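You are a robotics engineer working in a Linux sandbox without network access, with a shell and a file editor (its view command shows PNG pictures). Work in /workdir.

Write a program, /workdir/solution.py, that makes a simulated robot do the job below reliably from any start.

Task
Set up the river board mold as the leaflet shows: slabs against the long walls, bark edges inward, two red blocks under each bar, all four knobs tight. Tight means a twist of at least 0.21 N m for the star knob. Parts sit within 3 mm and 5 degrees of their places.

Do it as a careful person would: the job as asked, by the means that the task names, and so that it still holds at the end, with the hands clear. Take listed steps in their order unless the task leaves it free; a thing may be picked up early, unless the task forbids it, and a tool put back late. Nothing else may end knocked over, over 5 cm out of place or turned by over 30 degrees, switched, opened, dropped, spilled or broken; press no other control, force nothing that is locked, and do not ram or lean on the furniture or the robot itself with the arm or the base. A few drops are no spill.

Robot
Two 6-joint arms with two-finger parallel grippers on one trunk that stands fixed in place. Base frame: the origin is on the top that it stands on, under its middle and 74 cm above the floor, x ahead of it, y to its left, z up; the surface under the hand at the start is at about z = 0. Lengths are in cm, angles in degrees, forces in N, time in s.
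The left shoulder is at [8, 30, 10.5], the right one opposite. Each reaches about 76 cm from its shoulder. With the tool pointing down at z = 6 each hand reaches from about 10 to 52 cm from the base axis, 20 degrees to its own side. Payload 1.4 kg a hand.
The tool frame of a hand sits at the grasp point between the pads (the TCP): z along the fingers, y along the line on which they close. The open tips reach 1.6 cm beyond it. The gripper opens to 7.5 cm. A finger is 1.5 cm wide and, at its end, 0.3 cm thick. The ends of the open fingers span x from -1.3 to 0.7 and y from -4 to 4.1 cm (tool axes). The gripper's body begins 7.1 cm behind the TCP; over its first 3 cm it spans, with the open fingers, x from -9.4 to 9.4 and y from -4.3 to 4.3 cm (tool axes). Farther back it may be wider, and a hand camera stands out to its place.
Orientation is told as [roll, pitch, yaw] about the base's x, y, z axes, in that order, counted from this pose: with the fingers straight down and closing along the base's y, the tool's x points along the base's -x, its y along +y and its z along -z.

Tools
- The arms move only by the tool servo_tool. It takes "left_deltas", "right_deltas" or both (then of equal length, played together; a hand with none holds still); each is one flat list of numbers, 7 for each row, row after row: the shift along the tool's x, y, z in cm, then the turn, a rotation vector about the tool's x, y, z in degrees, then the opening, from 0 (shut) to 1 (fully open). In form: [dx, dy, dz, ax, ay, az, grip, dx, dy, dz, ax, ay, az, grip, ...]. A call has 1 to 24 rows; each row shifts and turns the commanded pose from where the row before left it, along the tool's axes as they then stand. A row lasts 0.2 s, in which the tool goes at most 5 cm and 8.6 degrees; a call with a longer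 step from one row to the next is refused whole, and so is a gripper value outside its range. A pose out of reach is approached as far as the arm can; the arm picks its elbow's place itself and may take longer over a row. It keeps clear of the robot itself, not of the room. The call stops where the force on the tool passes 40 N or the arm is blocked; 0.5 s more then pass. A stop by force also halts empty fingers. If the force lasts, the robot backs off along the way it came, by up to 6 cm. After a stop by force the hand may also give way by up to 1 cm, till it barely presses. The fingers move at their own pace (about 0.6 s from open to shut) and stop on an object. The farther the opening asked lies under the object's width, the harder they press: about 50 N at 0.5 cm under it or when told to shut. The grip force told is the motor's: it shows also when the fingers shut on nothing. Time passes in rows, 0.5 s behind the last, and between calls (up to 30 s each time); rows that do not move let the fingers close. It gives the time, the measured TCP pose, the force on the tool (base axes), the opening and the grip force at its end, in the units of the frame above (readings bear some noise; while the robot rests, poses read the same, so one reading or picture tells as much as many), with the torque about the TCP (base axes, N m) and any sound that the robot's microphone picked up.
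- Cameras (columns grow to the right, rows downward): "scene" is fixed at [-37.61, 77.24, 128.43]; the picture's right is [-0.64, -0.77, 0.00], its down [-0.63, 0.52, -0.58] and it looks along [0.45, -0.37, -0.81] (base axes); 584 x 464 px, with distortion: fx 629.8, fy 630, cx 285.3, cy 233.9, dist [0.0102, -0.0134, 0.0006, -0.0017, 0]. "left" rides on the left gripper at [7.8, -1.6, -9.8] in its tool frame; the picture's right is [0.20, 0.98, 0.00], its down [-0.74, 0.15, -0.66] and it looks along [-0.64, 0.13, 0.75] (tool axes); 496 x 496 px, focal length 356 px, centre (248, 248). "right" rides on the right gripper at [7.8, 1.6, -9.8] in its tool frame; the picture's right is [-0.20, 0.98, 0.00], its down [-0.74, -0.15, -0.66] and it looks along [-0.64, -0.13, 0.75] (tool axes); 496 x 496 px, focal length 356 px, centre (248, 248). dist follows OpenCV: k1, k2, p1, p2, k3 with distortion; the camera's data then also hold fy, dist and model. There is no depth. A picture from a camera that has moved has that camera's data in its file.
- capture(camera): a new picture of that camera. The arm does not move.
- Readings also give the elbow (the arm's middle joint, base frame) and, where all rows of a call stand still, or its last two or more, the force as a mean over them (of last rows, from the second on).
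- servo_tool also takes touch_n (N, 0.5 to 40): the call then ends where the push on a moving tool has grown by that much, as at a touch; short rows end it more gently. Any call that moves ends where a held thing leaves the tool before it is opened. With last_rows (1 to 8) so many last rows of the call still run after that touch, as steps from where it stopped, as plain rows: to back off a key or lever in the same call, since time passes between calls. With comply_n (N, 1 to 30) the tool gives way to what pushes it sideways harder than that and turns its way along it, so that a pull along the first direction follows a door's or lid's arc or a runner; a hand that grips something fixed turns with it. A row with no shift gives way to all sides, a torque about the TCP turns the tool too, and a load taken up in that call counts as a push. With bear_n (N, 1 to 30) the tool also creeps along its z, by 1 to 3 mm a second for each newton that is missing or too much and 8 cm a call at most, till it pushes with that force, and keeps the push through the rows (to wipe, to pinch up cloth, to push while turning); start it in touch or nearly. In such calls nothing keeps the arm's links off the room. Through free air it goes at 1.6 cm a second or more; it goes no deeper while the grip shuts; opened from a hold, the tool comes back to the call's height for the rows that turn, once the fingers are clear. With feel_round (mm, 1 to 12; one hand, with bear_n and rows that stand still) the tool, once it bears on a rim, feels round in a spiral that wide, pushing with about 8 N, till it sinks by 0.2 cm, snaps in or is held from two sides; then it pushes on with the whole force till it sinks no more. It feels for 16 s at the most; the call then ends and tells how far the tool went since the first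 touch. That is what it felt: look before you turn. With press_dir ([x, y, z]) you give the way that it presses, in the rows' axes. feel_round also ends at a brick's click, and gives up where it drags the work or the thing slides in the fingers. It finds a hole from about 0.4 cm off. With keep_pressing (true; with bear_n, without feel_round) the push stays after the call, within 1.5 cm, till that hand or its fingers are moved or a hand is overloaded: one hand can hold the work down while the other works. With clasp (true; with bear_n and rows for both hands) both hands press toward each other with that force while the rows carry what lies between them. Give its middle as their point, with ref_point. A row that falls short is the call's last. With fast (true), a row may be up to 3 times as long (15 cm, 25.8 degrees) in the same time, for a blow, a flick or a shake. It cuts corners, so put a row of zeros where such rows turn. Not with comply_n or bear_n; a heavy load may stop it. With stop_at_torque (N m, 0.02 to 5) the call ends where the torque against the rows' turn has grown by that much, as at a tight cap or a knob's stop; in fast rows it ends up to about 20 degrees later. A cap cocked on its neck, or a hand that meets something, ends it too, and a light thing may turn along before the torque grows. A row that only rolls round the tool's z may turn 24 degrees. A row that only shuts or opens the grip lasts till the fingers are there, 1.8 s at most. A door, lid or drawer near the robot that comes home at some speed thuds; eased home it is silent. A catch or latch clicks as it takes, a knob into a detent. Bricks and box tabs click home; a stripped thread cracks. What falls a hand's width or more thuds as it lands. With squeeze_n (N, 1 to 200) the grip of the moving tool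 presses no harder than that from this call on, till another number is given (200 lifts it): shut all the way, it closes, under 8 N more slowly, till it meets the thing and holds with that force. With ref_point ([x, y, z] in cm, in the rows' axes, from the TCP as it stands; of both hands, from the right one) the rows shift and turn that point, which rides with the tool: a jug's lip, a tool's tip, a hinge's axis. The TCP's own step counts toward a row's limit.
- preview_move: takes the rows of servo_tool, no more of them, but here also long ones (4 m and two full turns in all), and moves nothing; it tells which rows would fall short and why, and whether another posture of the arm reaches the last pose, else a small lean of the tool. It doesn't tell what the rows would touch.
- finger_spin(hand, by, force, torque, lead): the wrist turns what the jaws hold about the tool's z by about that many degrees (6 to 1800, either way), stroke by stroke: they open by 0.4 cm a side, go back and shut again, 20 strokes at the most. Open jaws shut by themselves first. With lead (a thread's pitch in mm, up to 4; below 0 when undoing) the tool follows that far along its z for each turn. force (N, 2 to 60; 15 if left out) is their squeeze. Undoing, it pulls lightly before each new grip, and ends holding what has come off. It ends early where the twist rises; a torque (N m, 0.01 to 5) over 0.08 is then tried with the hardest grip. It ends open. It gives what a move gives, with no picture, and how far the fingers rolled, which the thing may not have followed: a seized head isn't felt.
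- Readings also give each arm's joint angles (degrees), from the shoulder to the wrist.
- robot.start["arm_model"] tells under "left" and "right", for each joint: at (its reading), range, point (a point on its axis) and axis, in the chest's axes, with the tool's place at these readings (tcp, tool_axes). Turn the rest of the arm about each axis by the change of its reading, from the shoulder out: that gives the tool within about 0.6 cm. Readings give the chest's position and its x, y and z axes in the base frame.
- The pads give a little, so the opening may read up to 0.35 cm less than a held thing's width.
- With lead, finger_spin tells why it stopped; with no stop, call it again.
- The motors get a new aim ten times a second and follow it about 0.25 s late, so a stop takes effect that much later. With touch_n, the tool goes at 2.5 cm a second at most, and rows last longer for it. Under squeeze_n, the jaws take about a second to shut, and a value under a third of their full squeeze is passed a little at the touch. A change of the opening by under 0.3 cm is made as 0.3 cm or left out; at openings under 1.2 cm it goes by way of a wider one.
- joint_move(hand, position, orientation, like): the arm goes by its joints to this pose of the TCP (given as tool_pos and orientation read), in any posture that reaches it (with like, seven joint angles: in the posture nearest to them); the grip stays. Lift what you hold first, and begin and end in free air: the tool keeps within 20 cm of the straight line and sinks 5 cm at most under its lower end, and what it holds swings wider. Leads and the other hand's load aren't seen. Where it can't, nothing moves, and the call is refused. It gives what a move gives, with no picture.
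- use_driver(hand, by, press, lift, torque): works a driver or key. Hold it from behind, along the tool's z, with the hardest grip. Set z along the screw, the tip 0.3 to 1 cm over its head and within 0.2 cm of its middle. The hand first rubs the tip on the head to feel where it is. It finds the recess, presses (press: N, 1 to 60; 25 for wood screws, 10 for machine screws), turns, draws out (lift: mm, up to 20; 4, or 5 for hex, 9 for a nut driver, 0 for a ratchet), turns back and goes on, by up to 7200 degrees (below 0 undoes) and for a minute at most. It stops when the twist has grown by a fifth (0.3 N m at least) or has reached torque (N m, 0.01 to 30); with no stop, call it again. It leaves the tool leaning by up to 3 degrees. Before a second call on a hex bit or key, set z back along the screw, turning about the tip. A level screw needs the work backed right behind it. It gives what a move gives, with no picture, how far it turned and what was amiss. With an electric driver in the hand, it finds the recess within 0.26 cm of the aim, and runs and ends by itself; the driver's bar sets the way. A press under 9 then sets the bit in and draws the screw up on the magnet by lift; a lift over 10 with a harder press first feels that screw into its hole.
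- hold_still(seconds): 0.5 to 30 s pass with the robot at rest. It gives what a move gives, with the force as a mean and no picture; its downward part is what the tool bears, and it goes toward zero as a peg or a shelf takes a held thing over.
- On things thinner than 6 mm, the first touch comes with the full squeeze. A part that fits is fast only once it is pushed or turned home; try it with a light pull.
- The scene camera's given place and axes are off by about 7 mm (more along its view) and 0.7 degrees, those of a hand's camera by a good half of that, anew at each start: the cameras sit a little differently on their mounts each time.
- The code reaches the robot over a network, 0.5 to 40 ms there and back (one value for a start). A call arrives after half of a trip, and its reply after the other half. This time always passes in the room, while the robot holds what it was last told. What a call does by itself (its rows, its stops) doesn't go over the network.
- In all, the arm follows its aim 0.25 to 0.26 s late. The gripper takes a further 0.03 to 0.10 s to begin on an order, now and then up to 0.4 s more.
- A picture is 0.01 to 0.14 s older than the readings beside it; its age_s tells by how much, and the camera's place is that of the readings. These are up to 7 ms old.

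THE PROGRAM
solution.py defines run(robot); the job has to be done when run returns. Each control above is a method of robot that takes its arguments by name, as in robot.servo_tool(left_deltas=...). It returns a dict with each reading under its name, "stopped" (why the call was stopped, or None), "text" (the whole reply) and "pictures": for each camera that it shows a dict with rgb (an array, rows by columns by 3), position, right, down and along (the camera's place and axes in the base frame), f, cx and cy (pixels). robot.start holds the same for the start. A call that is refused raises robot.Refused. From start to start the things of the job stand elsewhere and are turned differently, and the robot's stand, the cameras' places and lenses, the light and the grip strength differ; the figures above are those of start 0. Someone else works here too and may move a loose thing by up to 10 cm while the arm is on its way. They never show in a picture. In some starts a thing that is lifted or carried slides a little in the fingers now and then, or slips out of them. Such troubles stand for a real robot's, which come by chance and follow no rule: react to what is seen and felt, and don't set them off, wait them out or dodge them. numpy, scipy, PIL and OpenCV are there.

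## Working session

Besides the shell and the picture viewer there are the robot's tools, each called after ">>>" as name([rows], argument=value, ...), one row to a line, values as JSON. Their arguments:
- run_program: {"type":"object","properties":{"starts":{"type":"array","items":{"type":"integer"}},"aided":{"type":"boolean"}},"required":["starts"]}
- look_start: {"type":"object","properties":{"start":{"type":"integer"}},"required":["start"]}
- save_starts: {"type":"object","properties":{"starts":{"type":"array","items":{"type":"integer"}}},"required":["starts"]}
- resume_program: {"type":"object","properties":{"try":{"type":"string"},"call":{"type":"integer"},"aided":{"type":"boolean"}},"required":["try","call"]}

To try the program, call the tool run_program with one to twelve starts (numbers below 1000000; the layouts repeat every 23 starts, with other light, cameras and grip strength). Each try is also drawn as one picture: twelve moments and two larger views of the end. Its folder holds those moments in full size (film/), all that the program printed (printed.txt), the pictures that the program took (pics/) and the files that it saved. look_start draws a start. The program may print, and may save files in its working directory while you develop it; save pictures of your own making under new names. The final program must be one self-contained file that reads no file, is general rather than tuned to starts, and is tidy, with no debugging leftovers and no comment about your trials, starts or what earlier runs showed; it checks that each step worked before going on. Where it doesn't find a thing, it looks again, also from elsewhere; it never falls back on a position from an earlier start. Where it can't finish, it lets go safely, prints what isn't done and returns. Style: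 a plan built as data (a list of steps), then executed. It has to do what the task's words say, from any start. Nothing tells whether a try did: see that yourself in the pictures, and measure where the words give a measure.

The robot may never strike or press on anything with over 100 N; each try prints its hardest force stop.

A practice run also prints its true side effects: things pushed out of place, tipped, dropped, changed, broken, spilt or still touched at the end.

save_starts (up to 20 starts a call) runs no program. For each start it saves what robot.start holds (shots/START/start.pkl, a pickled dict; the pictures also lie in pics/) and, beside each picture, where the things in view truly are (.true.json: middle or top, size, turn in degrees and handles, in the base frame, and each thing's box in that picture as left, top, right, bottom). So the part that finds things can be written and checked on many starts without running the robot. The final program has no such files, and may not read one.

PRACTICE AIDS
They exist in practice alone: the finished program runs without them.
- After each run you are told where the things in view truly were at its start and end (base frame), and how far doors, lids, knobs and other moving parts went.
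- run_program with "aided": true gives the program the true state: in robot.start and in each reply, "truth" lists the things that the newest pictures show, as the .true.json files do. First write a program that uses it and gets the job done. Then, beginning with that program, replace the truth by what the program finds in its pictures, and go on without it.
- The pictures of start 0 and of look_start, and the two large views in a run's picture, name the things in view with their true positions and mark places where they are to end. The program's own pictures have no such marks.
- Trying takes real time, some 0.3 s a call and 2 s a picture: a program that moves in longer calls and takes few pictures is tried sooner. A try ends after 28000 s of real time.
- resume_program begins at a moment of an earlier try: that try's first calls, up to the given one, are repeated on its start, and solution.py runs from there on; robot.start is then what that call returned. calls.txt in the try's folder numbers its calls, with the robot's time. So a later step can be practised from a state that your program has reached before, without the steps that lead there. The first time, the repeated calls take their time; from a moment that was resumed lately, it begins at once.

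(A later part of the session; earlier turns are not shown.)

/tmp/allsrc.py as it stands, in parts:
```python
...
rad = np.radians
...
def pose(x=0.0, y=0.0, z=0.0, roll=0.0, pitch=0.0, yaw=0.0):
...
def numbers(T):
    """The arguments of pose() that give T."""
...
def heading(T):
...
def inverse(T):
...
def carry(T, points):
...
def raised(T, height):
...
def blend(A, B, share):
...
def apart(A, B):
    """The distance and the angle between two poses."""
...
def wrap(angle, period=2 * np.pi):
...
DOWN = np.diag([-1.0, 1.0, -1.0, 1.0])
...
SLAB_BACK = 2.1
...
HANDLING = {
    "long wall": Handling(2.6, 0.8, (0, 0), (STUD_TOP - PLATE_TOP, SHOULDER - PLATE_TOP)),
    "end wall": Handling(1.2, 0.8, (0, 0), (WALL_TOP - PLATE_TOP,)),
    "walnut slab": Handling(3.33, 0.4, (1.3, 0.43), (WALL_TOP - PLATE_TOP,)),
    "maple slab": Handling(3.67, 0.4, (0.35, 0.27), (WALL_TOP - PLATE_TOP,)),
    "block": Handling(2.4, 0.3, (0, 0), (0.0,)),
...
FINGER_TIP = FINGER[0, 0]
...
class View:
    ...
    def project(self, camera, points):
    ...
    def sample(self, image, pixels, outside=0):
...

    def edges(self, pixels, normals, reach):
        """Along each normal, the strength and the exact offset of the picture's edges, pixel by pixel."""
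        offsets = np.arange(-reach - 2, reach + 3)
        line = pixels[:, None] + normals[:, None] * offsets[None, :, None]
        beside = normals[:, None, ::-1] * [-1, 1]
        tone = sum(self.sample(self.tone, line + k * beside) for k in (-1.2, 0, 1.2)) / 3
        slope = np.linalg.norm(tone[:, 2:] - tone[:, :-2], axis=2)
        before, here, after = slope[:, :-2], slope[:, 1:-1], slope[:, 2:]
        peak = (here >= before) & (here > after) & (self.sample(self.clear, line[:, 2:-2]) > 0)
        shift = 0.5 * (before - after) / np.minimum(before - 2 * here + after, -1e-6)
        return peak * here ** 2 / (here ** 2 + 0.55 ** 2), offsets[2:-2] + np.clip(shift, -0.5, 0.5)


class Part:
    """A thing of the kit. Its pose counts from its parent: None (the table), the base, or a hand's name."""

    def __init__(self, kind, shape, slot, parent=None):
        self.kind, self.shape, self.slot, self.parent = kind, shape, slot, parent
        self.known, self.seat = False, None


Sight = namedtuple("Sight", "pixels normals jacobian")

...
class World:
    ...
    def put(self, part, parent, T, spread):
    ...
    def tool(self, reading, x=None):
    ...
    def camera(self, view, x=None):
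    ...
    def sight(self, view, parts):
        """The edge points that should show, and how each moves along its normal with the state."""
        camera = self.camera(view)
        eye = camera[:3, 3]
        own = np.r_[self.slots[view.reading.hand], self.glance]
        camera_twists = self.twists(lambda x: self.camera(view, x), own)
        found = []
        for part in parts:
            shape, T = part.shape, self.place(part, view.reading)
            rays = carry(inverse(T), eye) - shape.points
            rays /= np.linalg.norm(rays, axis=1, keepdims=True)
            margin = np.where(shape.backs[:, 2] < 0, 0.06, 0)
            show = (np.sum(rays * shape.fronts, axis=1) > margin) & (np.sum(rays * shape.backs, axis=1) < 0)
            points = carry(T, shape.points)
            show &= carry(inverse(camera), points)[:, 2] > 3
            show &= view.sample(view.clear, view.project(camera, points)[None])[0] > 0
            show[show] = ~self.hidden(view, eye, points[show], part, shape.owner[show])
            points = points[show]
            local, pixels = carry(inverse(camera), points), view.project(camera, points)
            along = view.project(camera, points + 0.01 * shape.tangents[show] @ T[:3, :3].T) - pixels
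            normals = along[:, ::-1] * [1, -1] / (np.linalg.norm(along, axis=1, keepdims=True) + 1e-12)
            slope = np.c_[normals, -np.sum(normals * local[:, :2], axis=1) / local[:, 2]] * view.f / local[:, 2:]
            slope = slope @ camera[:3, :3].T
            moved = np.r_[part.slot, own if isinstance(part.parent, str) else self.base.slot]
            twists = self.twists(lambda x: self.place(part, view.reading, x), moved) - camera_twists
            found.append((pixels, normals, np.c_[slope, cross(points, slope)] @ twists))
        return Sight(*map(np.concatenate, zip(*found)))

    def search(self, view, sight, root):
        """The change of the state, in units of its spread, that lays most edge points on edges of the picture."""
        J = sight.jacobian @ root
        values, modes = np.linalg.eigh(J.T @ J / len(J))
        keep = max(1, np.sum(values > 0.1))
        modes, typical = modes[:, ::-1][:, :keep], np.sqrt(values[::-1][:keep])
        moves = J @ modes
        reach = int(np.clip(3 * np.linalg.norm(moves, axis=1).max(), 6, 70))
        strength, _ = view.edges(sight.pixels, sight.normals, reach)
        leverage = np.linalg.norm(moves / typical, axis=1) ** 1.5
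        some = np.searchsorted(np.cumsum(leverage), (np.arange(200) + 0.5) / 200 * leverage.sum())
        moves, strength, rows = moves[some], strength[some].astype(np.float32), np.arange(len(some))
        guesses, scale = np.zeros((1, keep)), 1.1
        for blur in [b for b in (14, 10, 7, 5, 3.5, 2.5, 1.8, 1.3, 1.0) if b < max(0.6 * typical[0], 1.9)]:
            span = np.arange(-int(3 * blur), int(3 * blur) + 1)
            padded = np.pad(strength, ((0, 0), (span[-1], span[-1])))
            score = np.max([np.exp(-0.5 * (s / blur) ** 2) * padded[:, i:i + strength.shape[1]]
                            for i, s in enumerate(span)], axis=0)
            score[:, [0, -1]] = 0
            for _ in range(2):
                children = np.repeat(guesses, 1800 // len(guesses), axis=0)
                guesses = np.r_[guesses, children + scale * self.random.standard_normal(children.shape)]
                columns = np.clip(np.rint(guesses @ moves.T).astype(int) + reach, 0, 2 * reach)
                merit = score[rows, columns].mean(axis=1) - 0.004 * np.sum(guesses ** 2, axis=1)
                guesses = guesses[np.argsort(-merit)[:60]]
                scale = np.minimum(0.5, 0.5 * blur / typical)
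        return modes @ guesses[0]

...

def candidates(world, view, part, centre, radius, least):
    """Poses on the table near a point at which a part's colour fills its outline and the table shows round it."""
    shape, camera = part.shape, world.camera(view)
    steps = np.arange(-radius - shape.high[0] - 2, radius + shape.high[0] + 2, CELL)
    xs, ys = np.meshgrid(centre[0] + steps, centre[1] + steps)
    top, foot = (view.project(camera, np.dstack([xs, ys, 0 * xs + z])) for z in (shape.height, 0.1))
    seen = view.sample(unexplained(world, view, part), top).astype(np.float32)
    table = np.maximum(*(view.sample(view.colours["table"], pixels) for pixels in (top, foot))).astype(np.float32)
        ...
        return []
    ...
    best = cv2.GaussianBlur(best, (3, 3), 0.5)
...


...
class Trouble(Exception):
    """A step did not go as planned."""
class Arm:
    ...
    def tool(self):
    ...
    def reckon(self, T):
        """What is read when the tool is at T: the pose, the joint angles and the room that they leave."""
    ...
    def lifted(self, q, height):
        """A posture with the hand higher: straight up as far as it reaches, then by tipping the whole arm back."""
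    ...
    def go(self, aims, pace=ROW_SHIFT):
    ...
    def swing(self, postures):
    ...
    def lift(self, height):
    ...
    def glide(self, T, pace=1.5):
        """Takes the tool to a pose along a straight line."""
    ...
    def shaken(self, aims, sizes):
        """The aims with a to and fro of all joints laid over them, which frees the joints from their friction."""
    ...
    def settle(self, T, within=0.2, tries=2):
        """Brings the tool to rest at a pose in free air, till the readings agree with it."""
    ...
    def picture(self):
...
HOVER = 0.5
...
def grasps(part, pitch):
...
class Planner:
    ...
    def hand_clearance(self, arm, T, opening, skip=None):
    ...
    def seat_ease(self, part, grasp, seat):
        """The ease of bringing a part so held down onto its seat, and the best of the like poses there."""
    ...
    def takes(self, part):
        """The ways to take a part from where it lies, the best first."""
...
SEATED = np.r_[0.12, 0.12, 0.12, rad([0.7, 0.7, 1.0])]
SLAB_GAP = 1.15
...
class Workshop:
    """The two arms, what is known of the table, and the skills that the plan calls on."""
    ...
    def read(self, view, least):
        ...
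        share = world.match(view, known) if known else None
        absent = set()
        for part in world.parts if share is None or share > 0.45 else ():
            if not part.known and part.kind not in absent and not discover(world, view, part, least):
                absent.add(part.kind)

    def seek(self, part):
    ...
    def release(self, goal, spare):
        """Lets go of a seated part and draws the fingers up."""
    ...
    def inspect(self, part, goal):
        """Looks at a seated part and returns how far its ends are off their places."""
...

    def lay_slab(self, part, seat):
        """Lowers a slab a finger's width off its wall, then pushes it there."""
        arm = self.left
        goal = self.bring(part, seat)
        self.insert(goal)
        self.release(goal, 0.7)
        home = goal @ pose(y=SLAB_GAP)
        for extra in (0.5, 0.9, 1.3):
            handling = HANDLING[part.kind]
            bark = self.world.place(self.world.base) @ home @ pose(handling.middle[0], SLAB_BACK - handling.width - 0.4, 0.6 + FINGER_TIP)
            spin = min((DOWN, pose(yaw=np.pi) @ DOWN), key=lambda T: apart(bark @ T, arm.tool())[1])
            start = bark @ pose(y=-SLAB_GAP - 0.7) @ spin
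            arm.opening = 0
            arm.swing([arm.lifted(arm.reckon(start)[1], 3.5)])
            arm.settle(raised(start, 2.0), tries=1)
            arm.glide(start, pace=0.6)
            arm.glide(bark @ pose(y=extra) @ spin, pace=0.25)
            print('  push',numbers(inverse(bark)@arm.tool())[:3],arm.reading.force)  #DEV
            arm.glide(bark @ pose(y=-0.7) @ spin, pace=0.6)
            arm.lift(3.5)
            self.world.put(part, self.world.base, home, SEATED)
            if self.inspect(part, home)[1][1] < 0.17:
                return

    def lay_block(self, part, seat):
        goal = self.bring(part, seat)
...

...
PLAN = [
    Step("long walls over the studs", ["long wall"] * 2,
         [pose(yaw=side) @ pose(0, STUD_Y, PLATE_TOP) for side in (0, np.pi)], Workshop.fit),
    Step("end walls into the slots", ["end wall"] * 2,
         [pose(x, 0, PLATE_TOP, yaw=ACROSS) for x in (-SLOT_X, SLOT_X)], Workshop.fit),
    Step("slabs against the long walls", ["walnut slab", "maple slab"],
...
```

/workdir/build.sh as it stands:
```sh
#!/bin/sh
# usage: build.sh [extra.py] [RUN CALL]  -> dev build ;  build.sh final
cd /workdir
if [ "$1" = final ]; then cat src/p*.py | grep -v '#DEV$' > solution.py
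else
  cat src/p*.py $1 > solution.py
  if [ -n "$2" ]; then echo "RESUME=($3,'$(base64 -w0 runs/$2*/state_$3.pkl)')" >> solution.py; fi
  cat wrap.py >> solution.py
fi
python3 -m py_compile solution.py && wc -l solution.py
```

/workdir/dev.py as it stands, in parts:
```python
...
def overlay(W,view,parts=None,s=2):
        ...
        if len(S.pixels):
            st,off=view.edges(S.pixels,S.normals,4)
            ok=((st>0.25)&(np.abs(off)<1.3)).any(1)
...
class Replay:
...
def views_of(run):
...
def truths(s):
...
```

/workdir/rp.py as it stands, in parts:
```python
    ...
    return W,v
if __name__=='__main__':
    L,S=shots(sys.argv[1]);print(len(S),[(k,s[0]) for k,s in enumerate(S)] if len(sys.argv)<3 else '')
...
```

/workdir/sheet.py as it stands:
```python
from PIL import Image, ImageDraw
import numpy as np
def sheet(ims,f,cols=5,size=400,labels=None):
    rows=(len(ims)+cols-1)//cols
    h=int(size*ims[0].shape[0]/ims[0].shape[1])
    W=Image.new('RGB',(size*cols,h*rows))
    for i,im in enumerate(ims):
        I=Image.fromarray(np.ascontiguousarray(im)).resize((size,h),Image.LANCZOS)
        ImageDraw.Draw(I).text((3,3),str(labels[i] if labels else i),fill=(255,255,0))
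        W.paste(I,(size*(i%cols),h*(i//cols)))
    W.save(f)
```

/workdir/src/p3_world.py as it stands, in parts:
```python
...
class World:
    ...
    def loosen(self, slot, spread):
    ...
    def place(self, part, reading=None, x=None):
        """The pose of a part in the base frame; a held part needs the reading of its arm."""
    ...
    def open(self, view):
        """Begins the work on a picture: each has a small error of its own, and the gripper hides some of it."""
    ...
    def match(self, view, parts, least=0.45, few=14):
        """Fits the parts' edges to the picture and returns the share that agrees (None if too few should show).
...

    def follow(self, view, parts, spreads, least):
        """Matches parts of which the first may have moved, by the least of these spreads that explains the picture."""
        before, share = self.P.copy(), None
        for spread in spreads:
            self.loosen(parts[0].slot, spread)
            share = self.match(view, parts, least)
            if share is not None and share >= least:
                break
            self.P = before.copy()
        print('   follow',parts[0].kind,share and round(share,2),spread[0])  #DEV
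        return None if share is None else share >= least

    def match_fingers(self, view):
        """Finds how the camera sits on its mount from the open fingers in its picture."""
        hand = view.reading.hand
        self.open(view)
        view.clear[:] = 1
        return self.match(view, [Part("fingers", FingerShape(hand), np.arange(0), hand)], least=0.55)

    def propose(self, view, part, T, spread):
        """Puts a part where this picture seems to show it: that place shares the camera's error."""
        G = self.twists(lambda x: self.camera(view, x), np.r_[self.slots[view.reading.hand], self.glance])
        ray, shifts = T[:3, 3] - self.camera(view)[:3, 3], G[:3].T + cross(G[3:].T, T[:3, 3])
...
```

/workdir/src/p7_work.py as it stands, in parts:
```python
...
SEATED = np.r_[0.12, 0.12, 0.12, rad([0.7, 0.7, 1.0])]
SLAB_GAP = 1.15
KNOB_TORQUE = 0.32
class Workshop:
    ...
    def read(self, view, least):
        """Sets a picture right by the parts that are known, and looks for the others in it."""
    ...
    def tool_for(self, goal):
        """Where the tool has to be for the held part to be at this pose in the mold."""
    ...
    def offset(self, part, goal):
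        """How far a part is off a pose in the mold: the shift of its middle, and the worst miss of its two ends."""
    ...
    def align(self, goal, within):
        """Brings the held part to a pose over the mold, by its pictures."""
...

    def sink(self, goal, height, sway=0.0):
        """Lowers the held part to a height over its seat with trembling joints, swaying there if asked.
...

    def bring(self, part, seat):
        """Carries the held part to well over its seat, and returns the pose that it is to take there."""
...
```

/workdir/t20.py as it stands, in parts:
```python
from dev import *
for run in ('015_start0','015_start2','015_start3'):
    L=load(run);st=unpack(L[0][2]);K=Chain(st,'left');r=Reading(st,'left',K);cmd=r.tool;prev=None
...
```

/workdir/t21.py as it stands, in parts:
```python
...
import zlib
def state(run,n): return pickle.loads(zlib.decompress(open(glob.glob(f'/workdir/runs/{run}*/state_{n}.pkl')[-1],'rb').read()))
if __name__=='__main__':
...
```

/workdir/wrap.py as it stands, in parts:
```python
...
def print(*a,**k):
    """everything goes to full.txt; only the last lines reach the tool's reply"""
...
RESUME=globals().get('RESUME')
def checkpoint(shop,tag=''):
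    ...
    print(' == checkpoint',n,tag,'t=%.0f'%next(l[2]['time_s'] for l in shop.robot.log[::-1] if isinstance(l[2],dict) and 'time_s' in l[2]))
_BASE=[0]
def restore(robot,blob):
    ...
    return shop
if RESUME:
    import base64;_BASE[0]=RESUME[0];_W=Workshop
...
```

View /workdir/view/a.png

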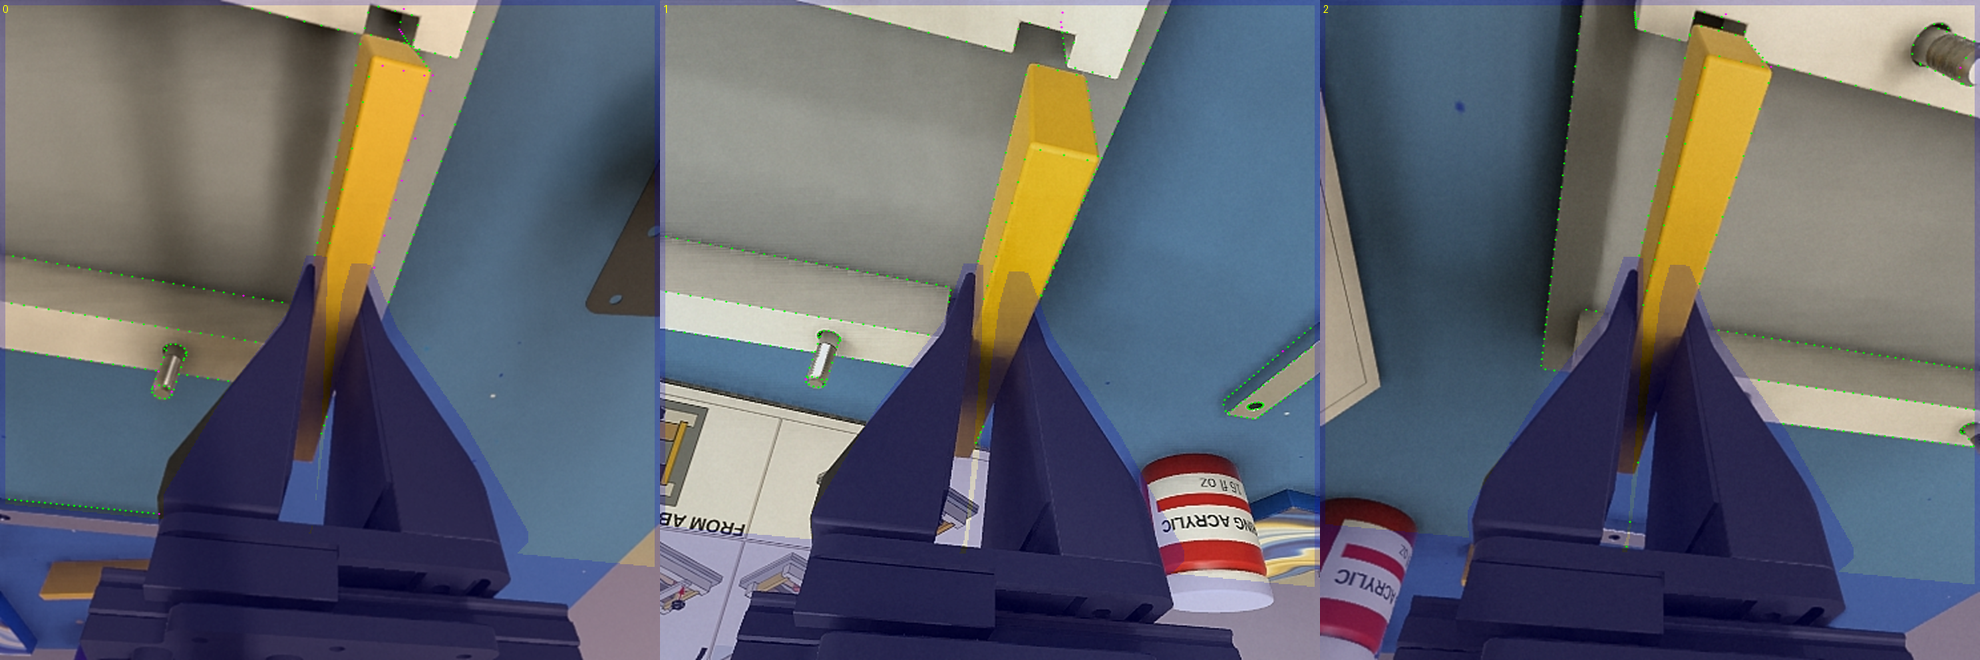

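```bash
cd /workdir && python3 - <<'E'
def sub(f,a,b,n=1):
    s=open(f).read(); assert a in s,(f,a); open(f,'w').write(s.replace(a,b) if n==0 else s.replace(a,b,n))
def between(f,a,b,t):
    s=open(f).read();i=s.index(a);j=s.index(b,i) if b else len(s);open(f,'w').write(s[:i]+t+s[j:])
open('ed.py','w').write('''def sub(f,a,b,n=1):
    f=_f(f);s=open(f).read(); assert a in s,(f,a); open(f,'w').write(s.replace(a,b) if n==0 else s.replace(a,b,n))
def between(f,a,b,t):
    f=_f(f);s=open(f).read();i=s.index(a);j=s.index(b,i) if b else len(s);open(f,'w').write(s[:i]+t+s[j:])
import glob
def _f(f): return glob.glob('/workdir/src/p%s*.py'%f)[0] if isinstance(f,int) else f
''')
between('src/p3_world.py','    def follow(','    def match_fingers(','''    def follow(self, view, parts, spreads, least):
        """Matches parts of which the first may have moved, by the least of these spreads that explains the picture.

        Tells whether they show (None if too little of them should).
        """
        x, P = self.x.copy(), self.P.copy()
        best, shown = (least, x, P), None
        for spread in spreads:
            self.x, self.P = x.copy(), P.copy()
            self.loosen(parts[0].slot, spread)
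            share = self.match(view, parts, least)
            print('   follow',parts[0].kind,share and round(share,2),spread[0])  #DEV
            if share is not None:
                if share >= best[0] + 0.07 * bool(shown):
                    best = (share, self.x, self.P)
                shown = best[1] is not x
                if share > 0.88:
                    break
        _, self.x, self.P = best
        return shown

''')
between('src/p7_work.py','    def sink(','    def bring(','''    def sink(self, goal, height):
        """Lowers the held part to a height over its seat with trembling joints. Returns the height that it gets to."""
        arm = self.left
        start, end = arm.aim, arm.reckon(self.tool_for(raised(goal, height)))[0]
        count = max(5, int(apart(start, end)[0] / 0.4))
        aims = [blend(start, end, (i + 1) / count) for i in range(count)] + [end] * 3
        rows = np.arange(len(aims))
        arm.go(arm.shaken(aims, 0.6 * (-1) ** rows * np.minimum(1, rows[::-1] / 4)))
        shift, miss = self.offset(arm.held, goal)
        print('  sink %.2f'%height,10*shift,10*miss,arm.reading.force)  #DEV
        return shift[2]

    def sweep(self, goal, height, angle):
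        """Drags the held part crosswise over what it has caught on, with a light push, so that it can drop past."""
        arm = self.left
        strokes = [(0, 0), (0, 1), (0, -1), (0, 0), (1, 0), (-1, 0), (0, 0)]
        spots = [goal @ pose(*pose(yaw=angle)[:2, :2] @ stroke * SWEEP, height - 0.65) for stroke in strokes]
        arm.go([arm.reckon(self.tool_for(spot))[0] for spot in spots], pace=0.28)
        print('  sweep',10*self.offset(arm.held, goal)[0])  #DEV

    def insert(self, goal):
        """Leads the held part past its ledges and onto its seat. It never leans on one by more than a few newtons."""
        ledges = HANDLING[self.left.held.kind].ledges
        height, angles = ledges[0] + HOVER, list(rad([0, 45, 180, 225, 90, 135, 270, 315]))
        self.align(raised(goal, height), within=0.08)
        while angles:
            ledge = next((ledge for ledge in ledges if ledge < height + 0.7), 0)
            before, height = height, self.sink(goal, max(min(height, ledge) - 0.9, -0.55))
            if height < 0.3 or height < 0.45 and ledge == 0:
                return
            if height > before - 0.3:
                self.align(raised(goal, height + HOVER), within=0.12)
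                self.sweep(goal, height, angles.pop(0))
        raise Trouble(f"the {self.left.held.kind} does not go in")

''')
sub('src/p7_work.py','SLAB_GAP = 1.15','SWEEP = 1.1\nSLAB_GAP = 1.15')
E
cat > t22.py <<'E'
from dev import *
import zlib
def offline(run,n):
    g=dict(globals());g['RESUME']=None;src=open('wrap.py').read();exec(src[src.index('_BASE=[0]'):src.index('if RESUME:')].replace('_pk','pickle'),g)
    return g['restore'](None,open(glob.glob(f'/workdir/runs/{run}*/state_{n}.pkl')[-1],'rb').read())
if __name__=='__main__':
    S=offline('015_start3',237);W=S.world;P=S.planner;part=W.parts[4];print(part.kind,numbers(W.place(part)),numbers(W.place(W.base)))
    print(len(P.takes(part)))
    for seat in PLAN[2].seats:
        for g in grasps(part,0):
            T=W.place(W.base)@seat@g;_,q,room=S.left.reckon(T)
            print(P.seat_ease(part,g,seat)[0],np.degrees(q),P.hand_clearance(S.left,T,3.67+.6,part))
E
python3 t22.py
```

```text
maple slab [38.03  3.17  0.01 -0.    0.   -3.09] [28.31 34.79 -0.06 -0.    0.    0.1 ]
0
0 [-15.45   5.24 118.91  54.51  91.66  -9.4 ] -0.809652249081293
0 [-21.55 -14.24 136.42  57.95  89.95 164.32] -0.8108981703582681
0 [  -5.26  -17.79  138.87   59.03   89.91 -179.39] 0.16899290705666625
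0 [ -4.24   2.82 121.53  54.36  91.39   1.81] 0.16884510821376675
```

```bash
cd /workdir && cat > t23.py <<'E'
from t22 import *
def roompic(S):
    R=S.room;im=np.zeros((*R.SIZE,3),'uint8');im[R.bare>0]=(60,90,140);im[R.gaps[R.LOW]<0]=(200,200,0);im[R.gaps[R.TALL]<0]=(255,0,0)
    im=cv2.resize(im,None,fx=3,fy=3,interpolation=cv2.INTER_NEAREST)
    for p in S.world.parts:
        if p.known and not isinstance(p.parent,str):
            o=carry(S.world.place(p),np.c_[p.shape.outline,np.zeros(len(p.shape.outline))])[:,:2]
            cv2.polylines(im,[np.int32(((o-R.ORIGIN)/R.STEP+.5)*3)],True,(255,255,255))
    return np.ascontiguousarray(im.transpose(1,0,2)[::-1,::-1])
if __name__=='__main__':
  S=offline('015_start3',237);W=S.world;P=S.planner;part=W.parts[4]
  for g in grasps(part,0):
    T=W.place(part)@g;_,q,room=S.left.reckon(T);print(np.degrees(q),np.degrees(room),[P.hand_clearance(S.left,T,o,part) for o in (6.6,5.3)])
  sheet([roompic(offline(*a)) for a in (('015_start3',237),('015_start0',37),('015_start1',37),('015_start2',37))],'view/a.png',cols=2,size=900)
E
python3 t23.py
```

```text
[  45.82   28.39   92.79   56.81   90.31 -130.88] -12.880729061726647 [np.float64(-0.4040957181478235), np.float64(-0.4042156786934593)]
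[37.63 43.2  68.69 66.11 90.63 40.93] 21.893650211028167 [np.float64(-0.4040957181478235), np.float64(-0.4042156786934593)]
```

View /workdir/view/a.png

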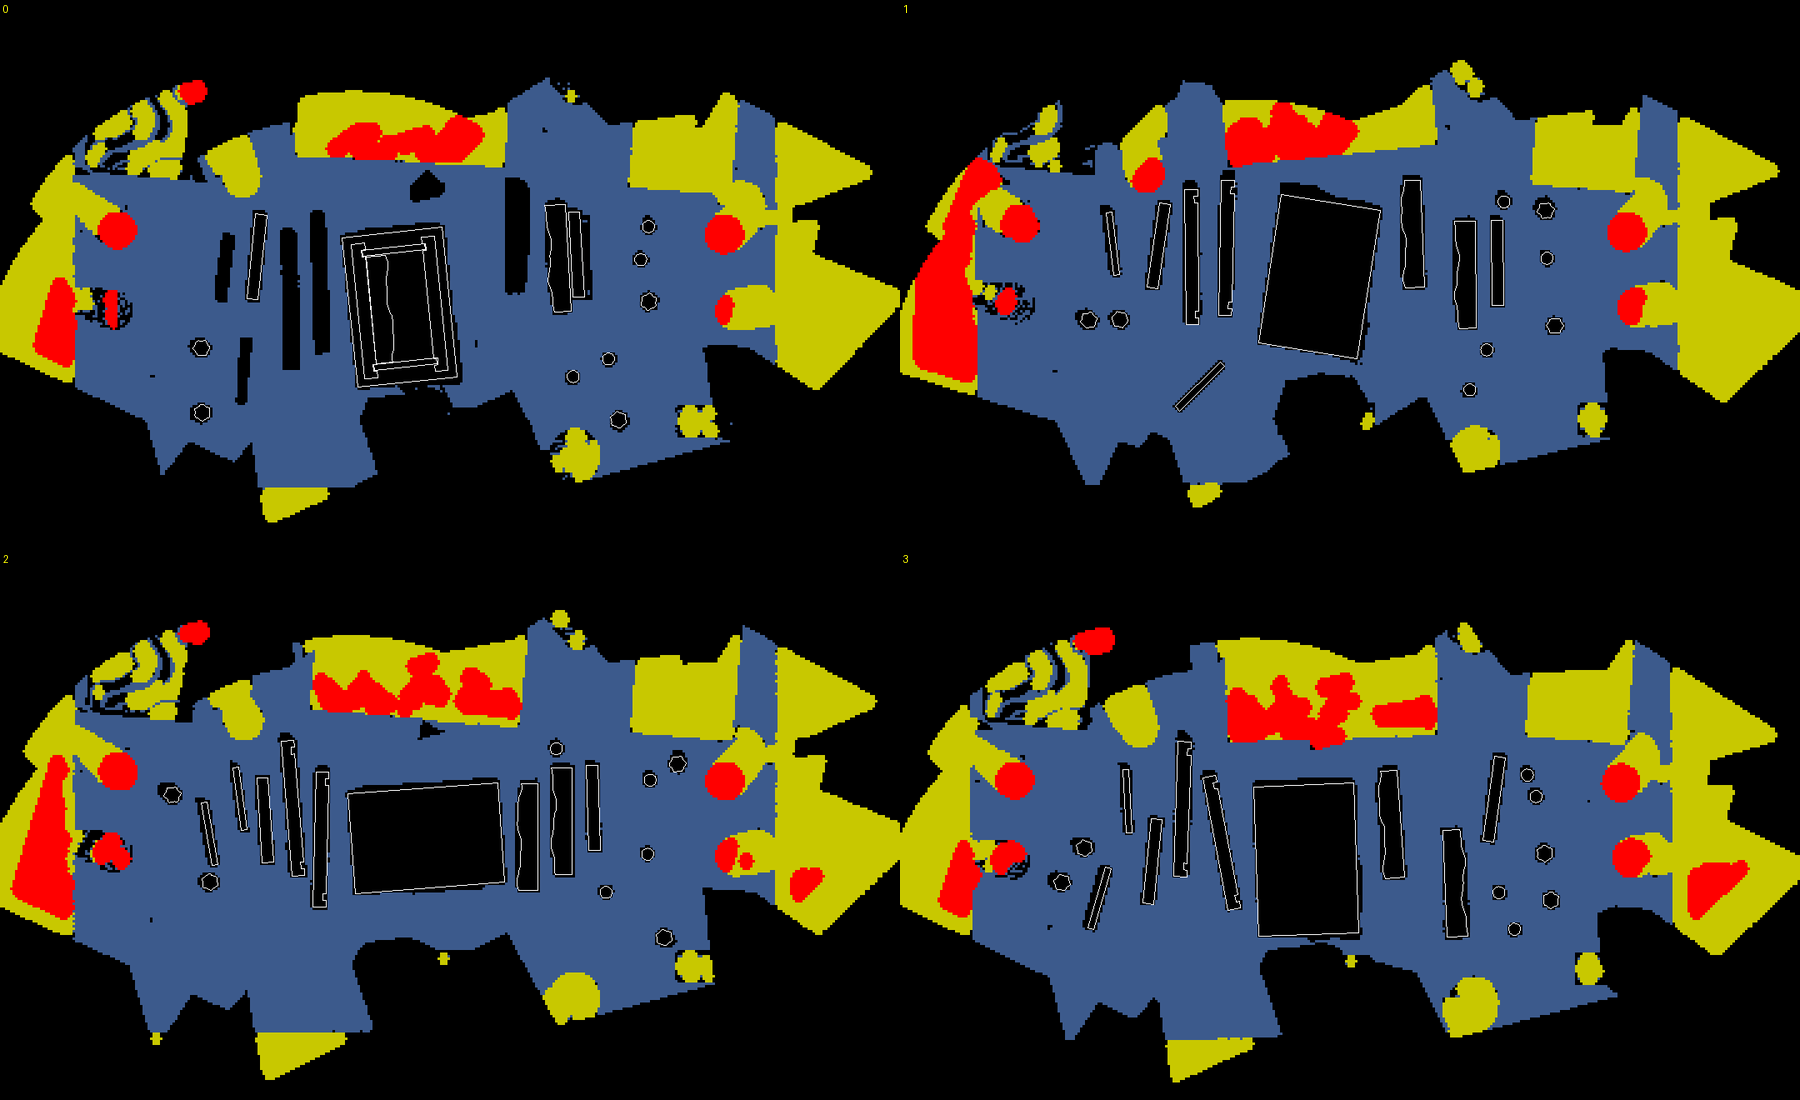

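```bash
cd /workdir && cat t13.py; cat > t24.py <<'E'
from t22 import *
S=offline('015_start3',37);W=S.world
print([(p.kind,numbers(W.place(p))[[0,1,5]]) for p in W.parts if p.kind=='bar'])
st,V=views_of('015_start3');ims=[]
for v in V[:15]:
    W.open(v);bar=[p for p in W.parts if p.kind=='bar' and W.place(p)[1,3]<20][0]
    if len(W.sight(v,[bar]).pixels)>20:
        ims.append(overlay(W,v));c=v.colours;ims.append(255*np.dstack([c['bar'],c['maple slab'],c['table']]))
sheet(ims,'view/a.png',cols=4,size=480)
E
python3 t24.py
```

```text
from dev import *
KINDS=['base']+['long wall']*2+['walnut slab','maple slab']+['end wall','bar']*2+['block','knob']*4
def survey(st,V,verbose=False):
    W=World(KINDS);P0=W.P.copy()
    for again in(0,1):
      R=Room()
      if again:
        W.P=P0.copy()
        for p in W.parts: W.loosen(p.slot,lying(2,.1))
      for h in('left','right'): W.match_fingers(View(st['pictures'][h],Reading(st,h,Chain(st,h))))
      o=[]
      for v in V:
        W.open(v);k=W.in_view(v);sh=W.match(v,k) if k else None;new=[]
        if sh is None or sh>.45:
            failed=set()
            for p in W.parts:
                if not p.known and p.kind not in failed:
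                    if discover(W,v,p,.6 if again else .8): new.append(p.kind[:4])
                    else: failed.add(p.kind)
        R.add(W,v);o.append('%.2f%s'%(sh or 0,','.join(new)))
      if verbose: print(*o)
    R.finish();return W,R
def report(W,s):
    e=[];T=truths(s)
    for k,P in T:
        c=[p for p in W.parts if p.kind==k and p.known]
        if not c: print('MISSING',k,P[:2,3]);continue
        p=min(c,key=lambda p:apart(W.place(p),P)[0]);d=apart(W.place(p),P)[0];a=np.degrees(wrap(heading(W.place(p))-heading(P),p.shape.period or 1e-9))
        if d>1 or abs(a)>(8 if k=='knob' else 3): print('OFF',k,P[:2,3],round(d,1),round(a))
        e.append(d)
    print(s,'known',sum(p.known for p in W.parts),'max err %.2f'%max(e))
def draw(W,R):
    im=np.zeros((*R.SIZE,3),'u1');im[R.bare>0]=(80,120,170);im[R.gaps[R.LOW]<0]=(150,90,40);im[R.gaps[R.TALL]<0]=(255,255,255)
    im=cv2.resize(im,None,fx=2,fy=2,interpolation=cv2.INTER_NEAREST)
    for p in W.parts:
        if p.known: cv2.polylines(im,[np.int32((carry(W.place(p),np.c_[p.shape.outline,0*p.shape.outline[:,0]])[:,:2]-R.ORIGIN)*4+1)],True,(255,255,0))
    return np.ascontiguousarray(im[::-1])
if __name__=='__main__':
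    ims=[]
    for r in sys.argv[1:]:
        t=time.time();s=int(r.split('start')[1]);st,V=views_of(r);W,R=survey(st,V,len(sys.argv)<6);report(W,s);ims.append(draw(W,R))
        pickle.dump((W.x,W.P,[p.known for p in W.parts],R.gaps,R.bare),open(f'/workdir/view/w{s}.pkl','wb'))
    print(time.time()-t)
    cv2.imwrite('view/a.png',np.hstack(ims[:4])[...,::-1])
[('bar', array([38.28, 63.38,  3.04])), ('bar', array([38.83, -0.54,  0.06]))]
```

View /workdir/view/a.png

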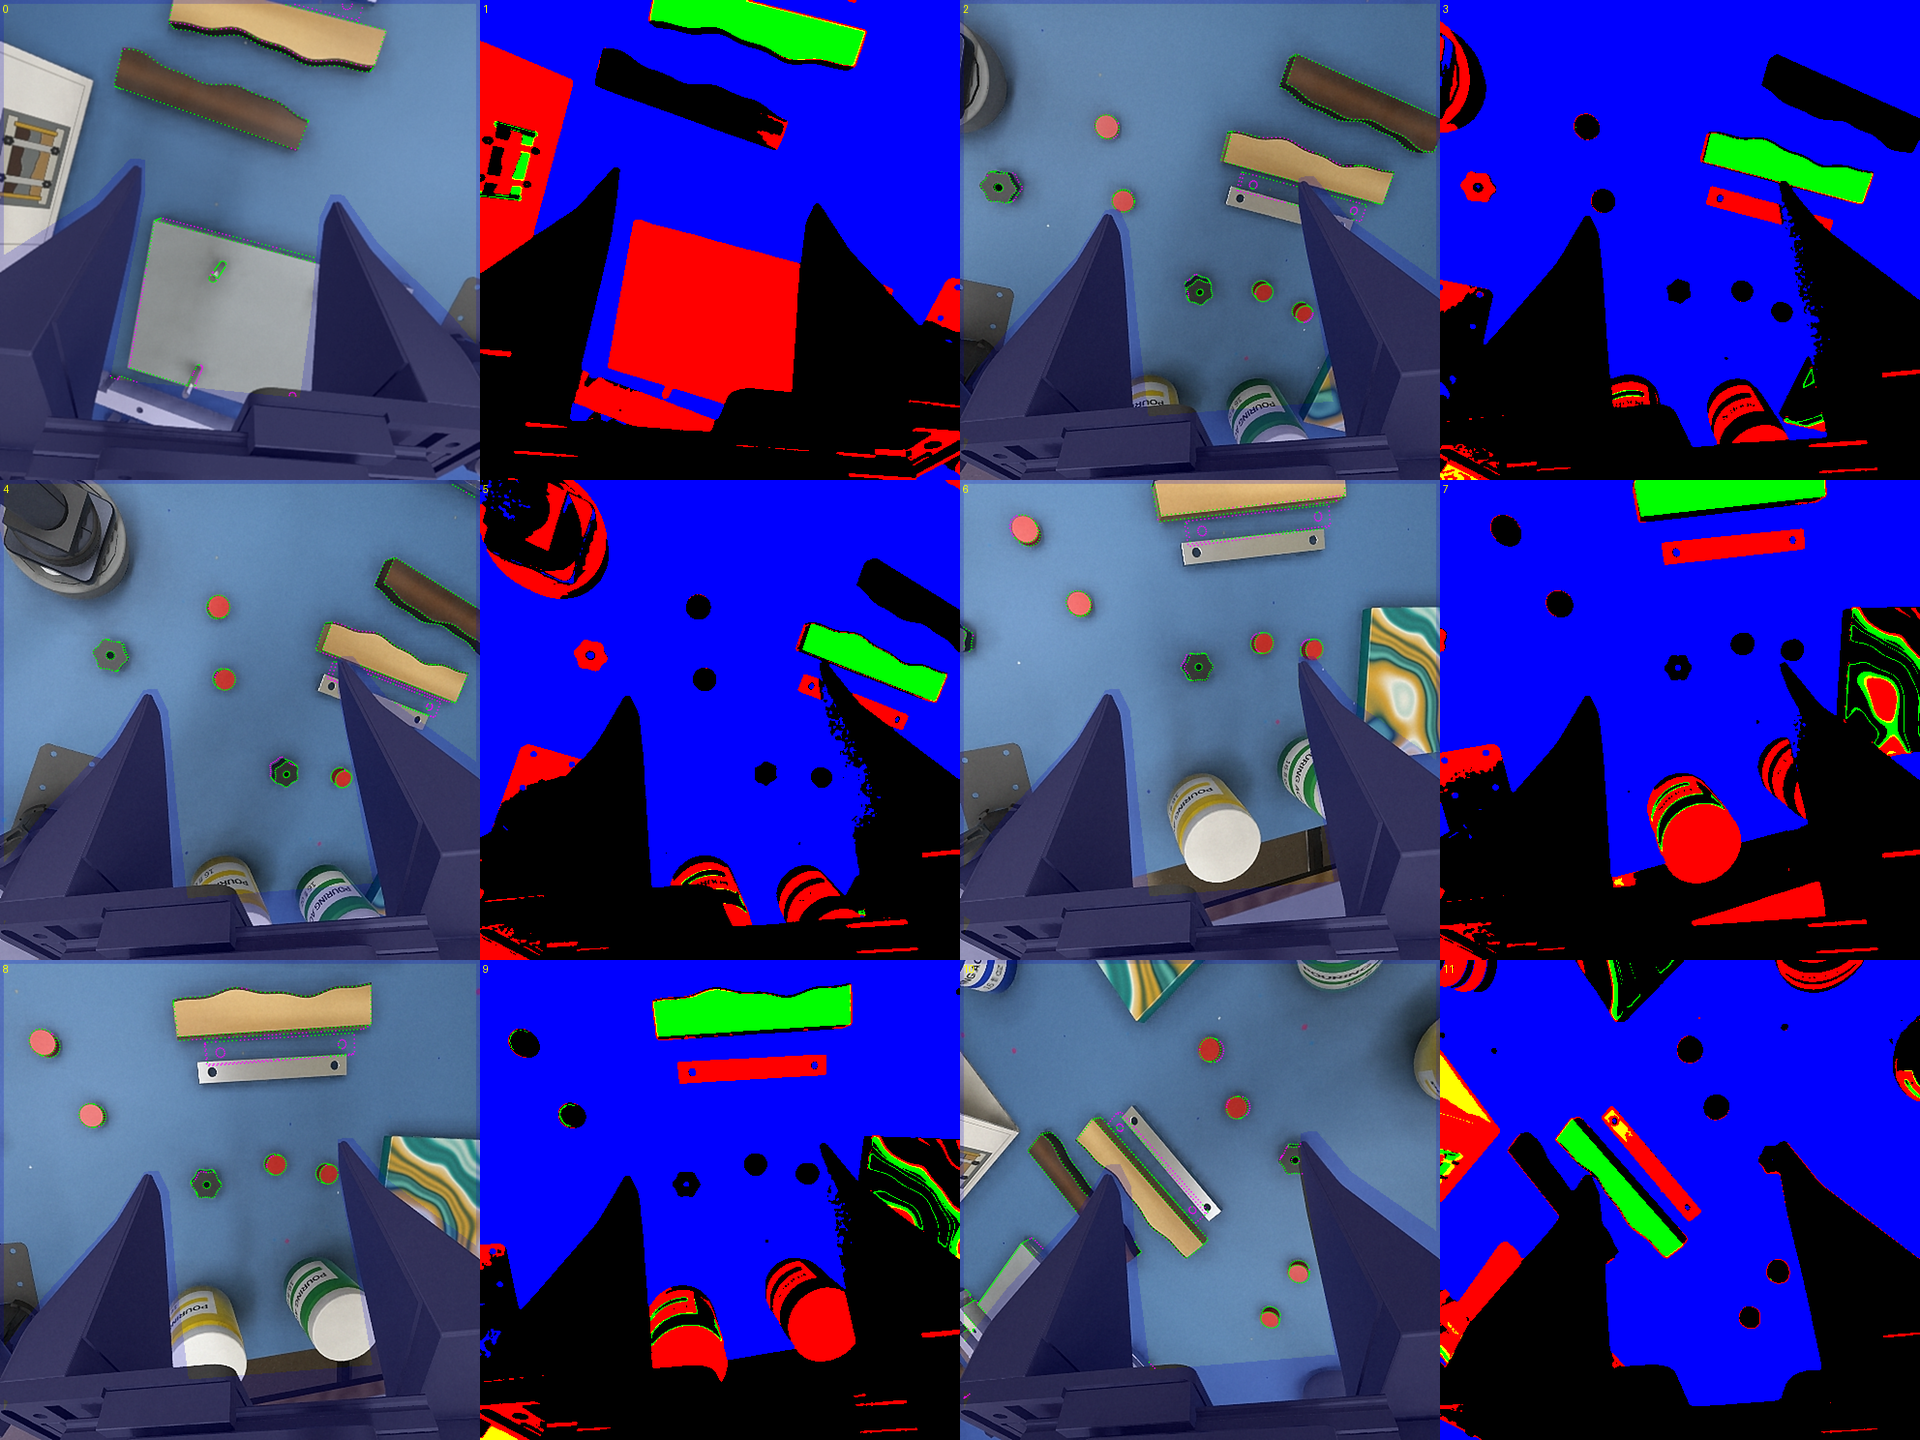

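```bash
cd /workdir && python3 - <<'E'
from ed import *
between(3,'    def edges(','class Part','''    def edges(self, sight, reach):
        """Along each point's normal, the strength and the exact offset of the picture's edges, pixel by pixel."""
        offsets = np.arange(-reach - 2, reach + 3)
        line = sight.pixels[:, None] + sight.normals[:, None] * offsets[None, :, None]
        beside = sight.normals[:, None, ::-1] * [-1, 1]
        tone = sum(self.sample(self.tone, line + k * beside) for k in (-1.2, 0, 1.2)) / 3
        slope = np.linalg.norm(tone[:, 2:] - tone[:, :-2], axis=2)
        before, here, after = slope[:, :-2], slope[:, 1:-1], slope[:, 2:]
        peak = (here >= before) & (here > after) & (self.sample(self.clear, line[:, 2:-2]) > 0)
        hollow = sight.outer[:, None] * self.sample(self.colours["table"], line[:, 2:-2] + 3 * sight.normals[:, None])
        shift = 0.5 * (before - after) / np.minimum(before - 2 * here + after, -1e-6)
        return peak * (1 - 0.8 * hollow) * here ** 2 / (here ** 2 + 0.55 ** 2), offsets[2:-2] + np.clip(shift, -0.5, 0.5)


''')
sub(3,'Sight = namedtuple("Sight", "pixels normals jacobian")','# Edge points in a picture. The normals of outer ones point into a loose part, where the table cannot show.\nSight = namedtuple("Sight", "pixels normals outer jacobian")')
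sub(3,'found.append((pixels, normals, np.c_','outer = (part.parent is None) & (shape.tangents[show, 2] == 0) & (shape.owner[show] == 0)\n            found.append((pixels, normals, outer, np.c_')
sub(3,'view.edges(sight.pixels, sight.normals,','view.edges(sight,',0)
sub('dev.py','view.edges(S.pixels,S.normals,4)','view.edges(S,4)')
sub(4,'def candidates(','''def vacant(world, view, part):
    """Whether a picture shows bare table where a part is taken to lie."""
    shape = part.shape
    core = shape.points[(shape.points[:, 2] == shape.height) & (shape.owner == 0)] * [0.7, 0.5, 1]
    pixels = view.project(world.camera(view), carry(world.place(part), core))[None]
    seen = view.sample(view.clear, pixels) > 0
    return seen.mean() > 0.5 and view.sample(view.colours["table"], pixels)[seen].mean() > 0.6


def candidates(''')
sub(7,'''        absent = set()
        for part in world.parts if share is None or share > 0.45 else ():
            if not part.known''','''        absent = set()
        for part in world.parts if share is None or share > 0.45 else ():
            if part.known and part.parent is None and vacant(world, view, part):
                part.known = False
            if not part.known''')
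sub(7,'SLAB_GAP = 1.15','SLAB_GAP = 1.35')
between(7,'    def lay_slab(','    def lay_block(','''    def lay_slab(self, part, seat):
        """Lowers a slab a finger's width off its wall, then pushes it there by its bark edge."""
        arm, world, handling = self.left, self.world, HANDLING[part.kind]
        goal = self.bring(part, seat)
        self.insert(goal)
        self.release(goal, 0.7)
        home = goal @ pose(y=SLAB_GAP)
        for beyond in (1.2, 1.6):
            bark = world.place(world.base) @ home @ pose(handling.middle[0], SLAB_BACK - handling.width - 0.4, 0.6 + FINGER_TIP)
            spin = min((DOWN, pose(yaw=np.pi) @ DOWN), key=lambda T: apart(bark @ T, arm.tool())[1])
            start = bark @ pose(y=-SLAB_GAP - 0.6) @ spin
            arm.opening = 0
            arm.swing([arm.lifted(arm.reckon(start)[1], 3.5)])
            arm.settle(raised(start, 1.8), tries=1)
            arm.glide(raised(start, -0.2), pace=0.6)
            arm.glide(bark @ pose(y=beyond) @ spin, pace=0.3)
            print('  push',numbers(inverse(bark)@arm.tool())[:3],arm.reading.force)  #DEV
            arm.glide(bark @ pose(y=-0.8) @ spin, pace=0.6)
            arm.lift(3.5)
            world.put(part, world.base, home, SEATED)
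            if self.inspect(part, home)[0][1] > -0.15:
                return

''')
E
cat > t13.py <<'E'
from dev import *
from t23 import roompic
import io,contextlib
def survey(run):
    R=Replay(run);S=Workshop(R)
    with contextlib.redirect_stdout(io.StringIO()): S.survey()
    return S
def report(W,s):
    e=[];T=truths(s);b=[P for k,P in T if k=='base'][0];D=np.eye(4)
    for k,P in T:
        c=[p for p in W.parts if p.kind==k and p.known]
        if not c: print('MISSING',k,P[:2,3]);continue
        p=min(c,key=lambda p:apart(W.place(p),P)[0]);d=apart(W.place(p),P)[0];a=np.degrees(wrap(heading(W.place(p))-heading(P),p.shape.period or 1e-9))
        if d>1.5 or abs(a)>(8 if k=='knob' else 3): print('OFF',k,P[:2,3],round(d,1),round(a))
        e.append(d)
    print(s,'known',sum(p.known for p in W.parts),'max err %.2f'%max(e))
if __name__=='__main__':
    ims=[]
    for r in sys.argv[1:]:
        t=time.time();s=int(r.split('start')[1]);S=survey(r);report(S.world,s);ims.append(roompic(S))
    print(time.time()-t);sheet(ims,'view/a.png',cols=2,size=900)
E
python3 t13.py 015_start3 016_start3 015_start0 015_start1 015_start2
```

```text
3 known 17 max err 1.16
3 known 17 max err 1.17
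0 known 17 max err 1.13
1 known 17 max err 0.59
2 known 17 max err 1.48
13.716058254241943
```

```bash
cd /workdir && cat > x4.py <<'E'
def _screw(self,part,seat):
    goal=self.bring(part,seat);self.left.goal=goal;part.goal=goal
    self.align(raised(goal,1.4+HOVER),within=.07);checkpoint(self,'knob');raise SystemExit
PLAN[-1]=PLAN[-1]._replace(skill=_screw)
E
./build.sh x4.py
```

```text
1440 solution.py
```

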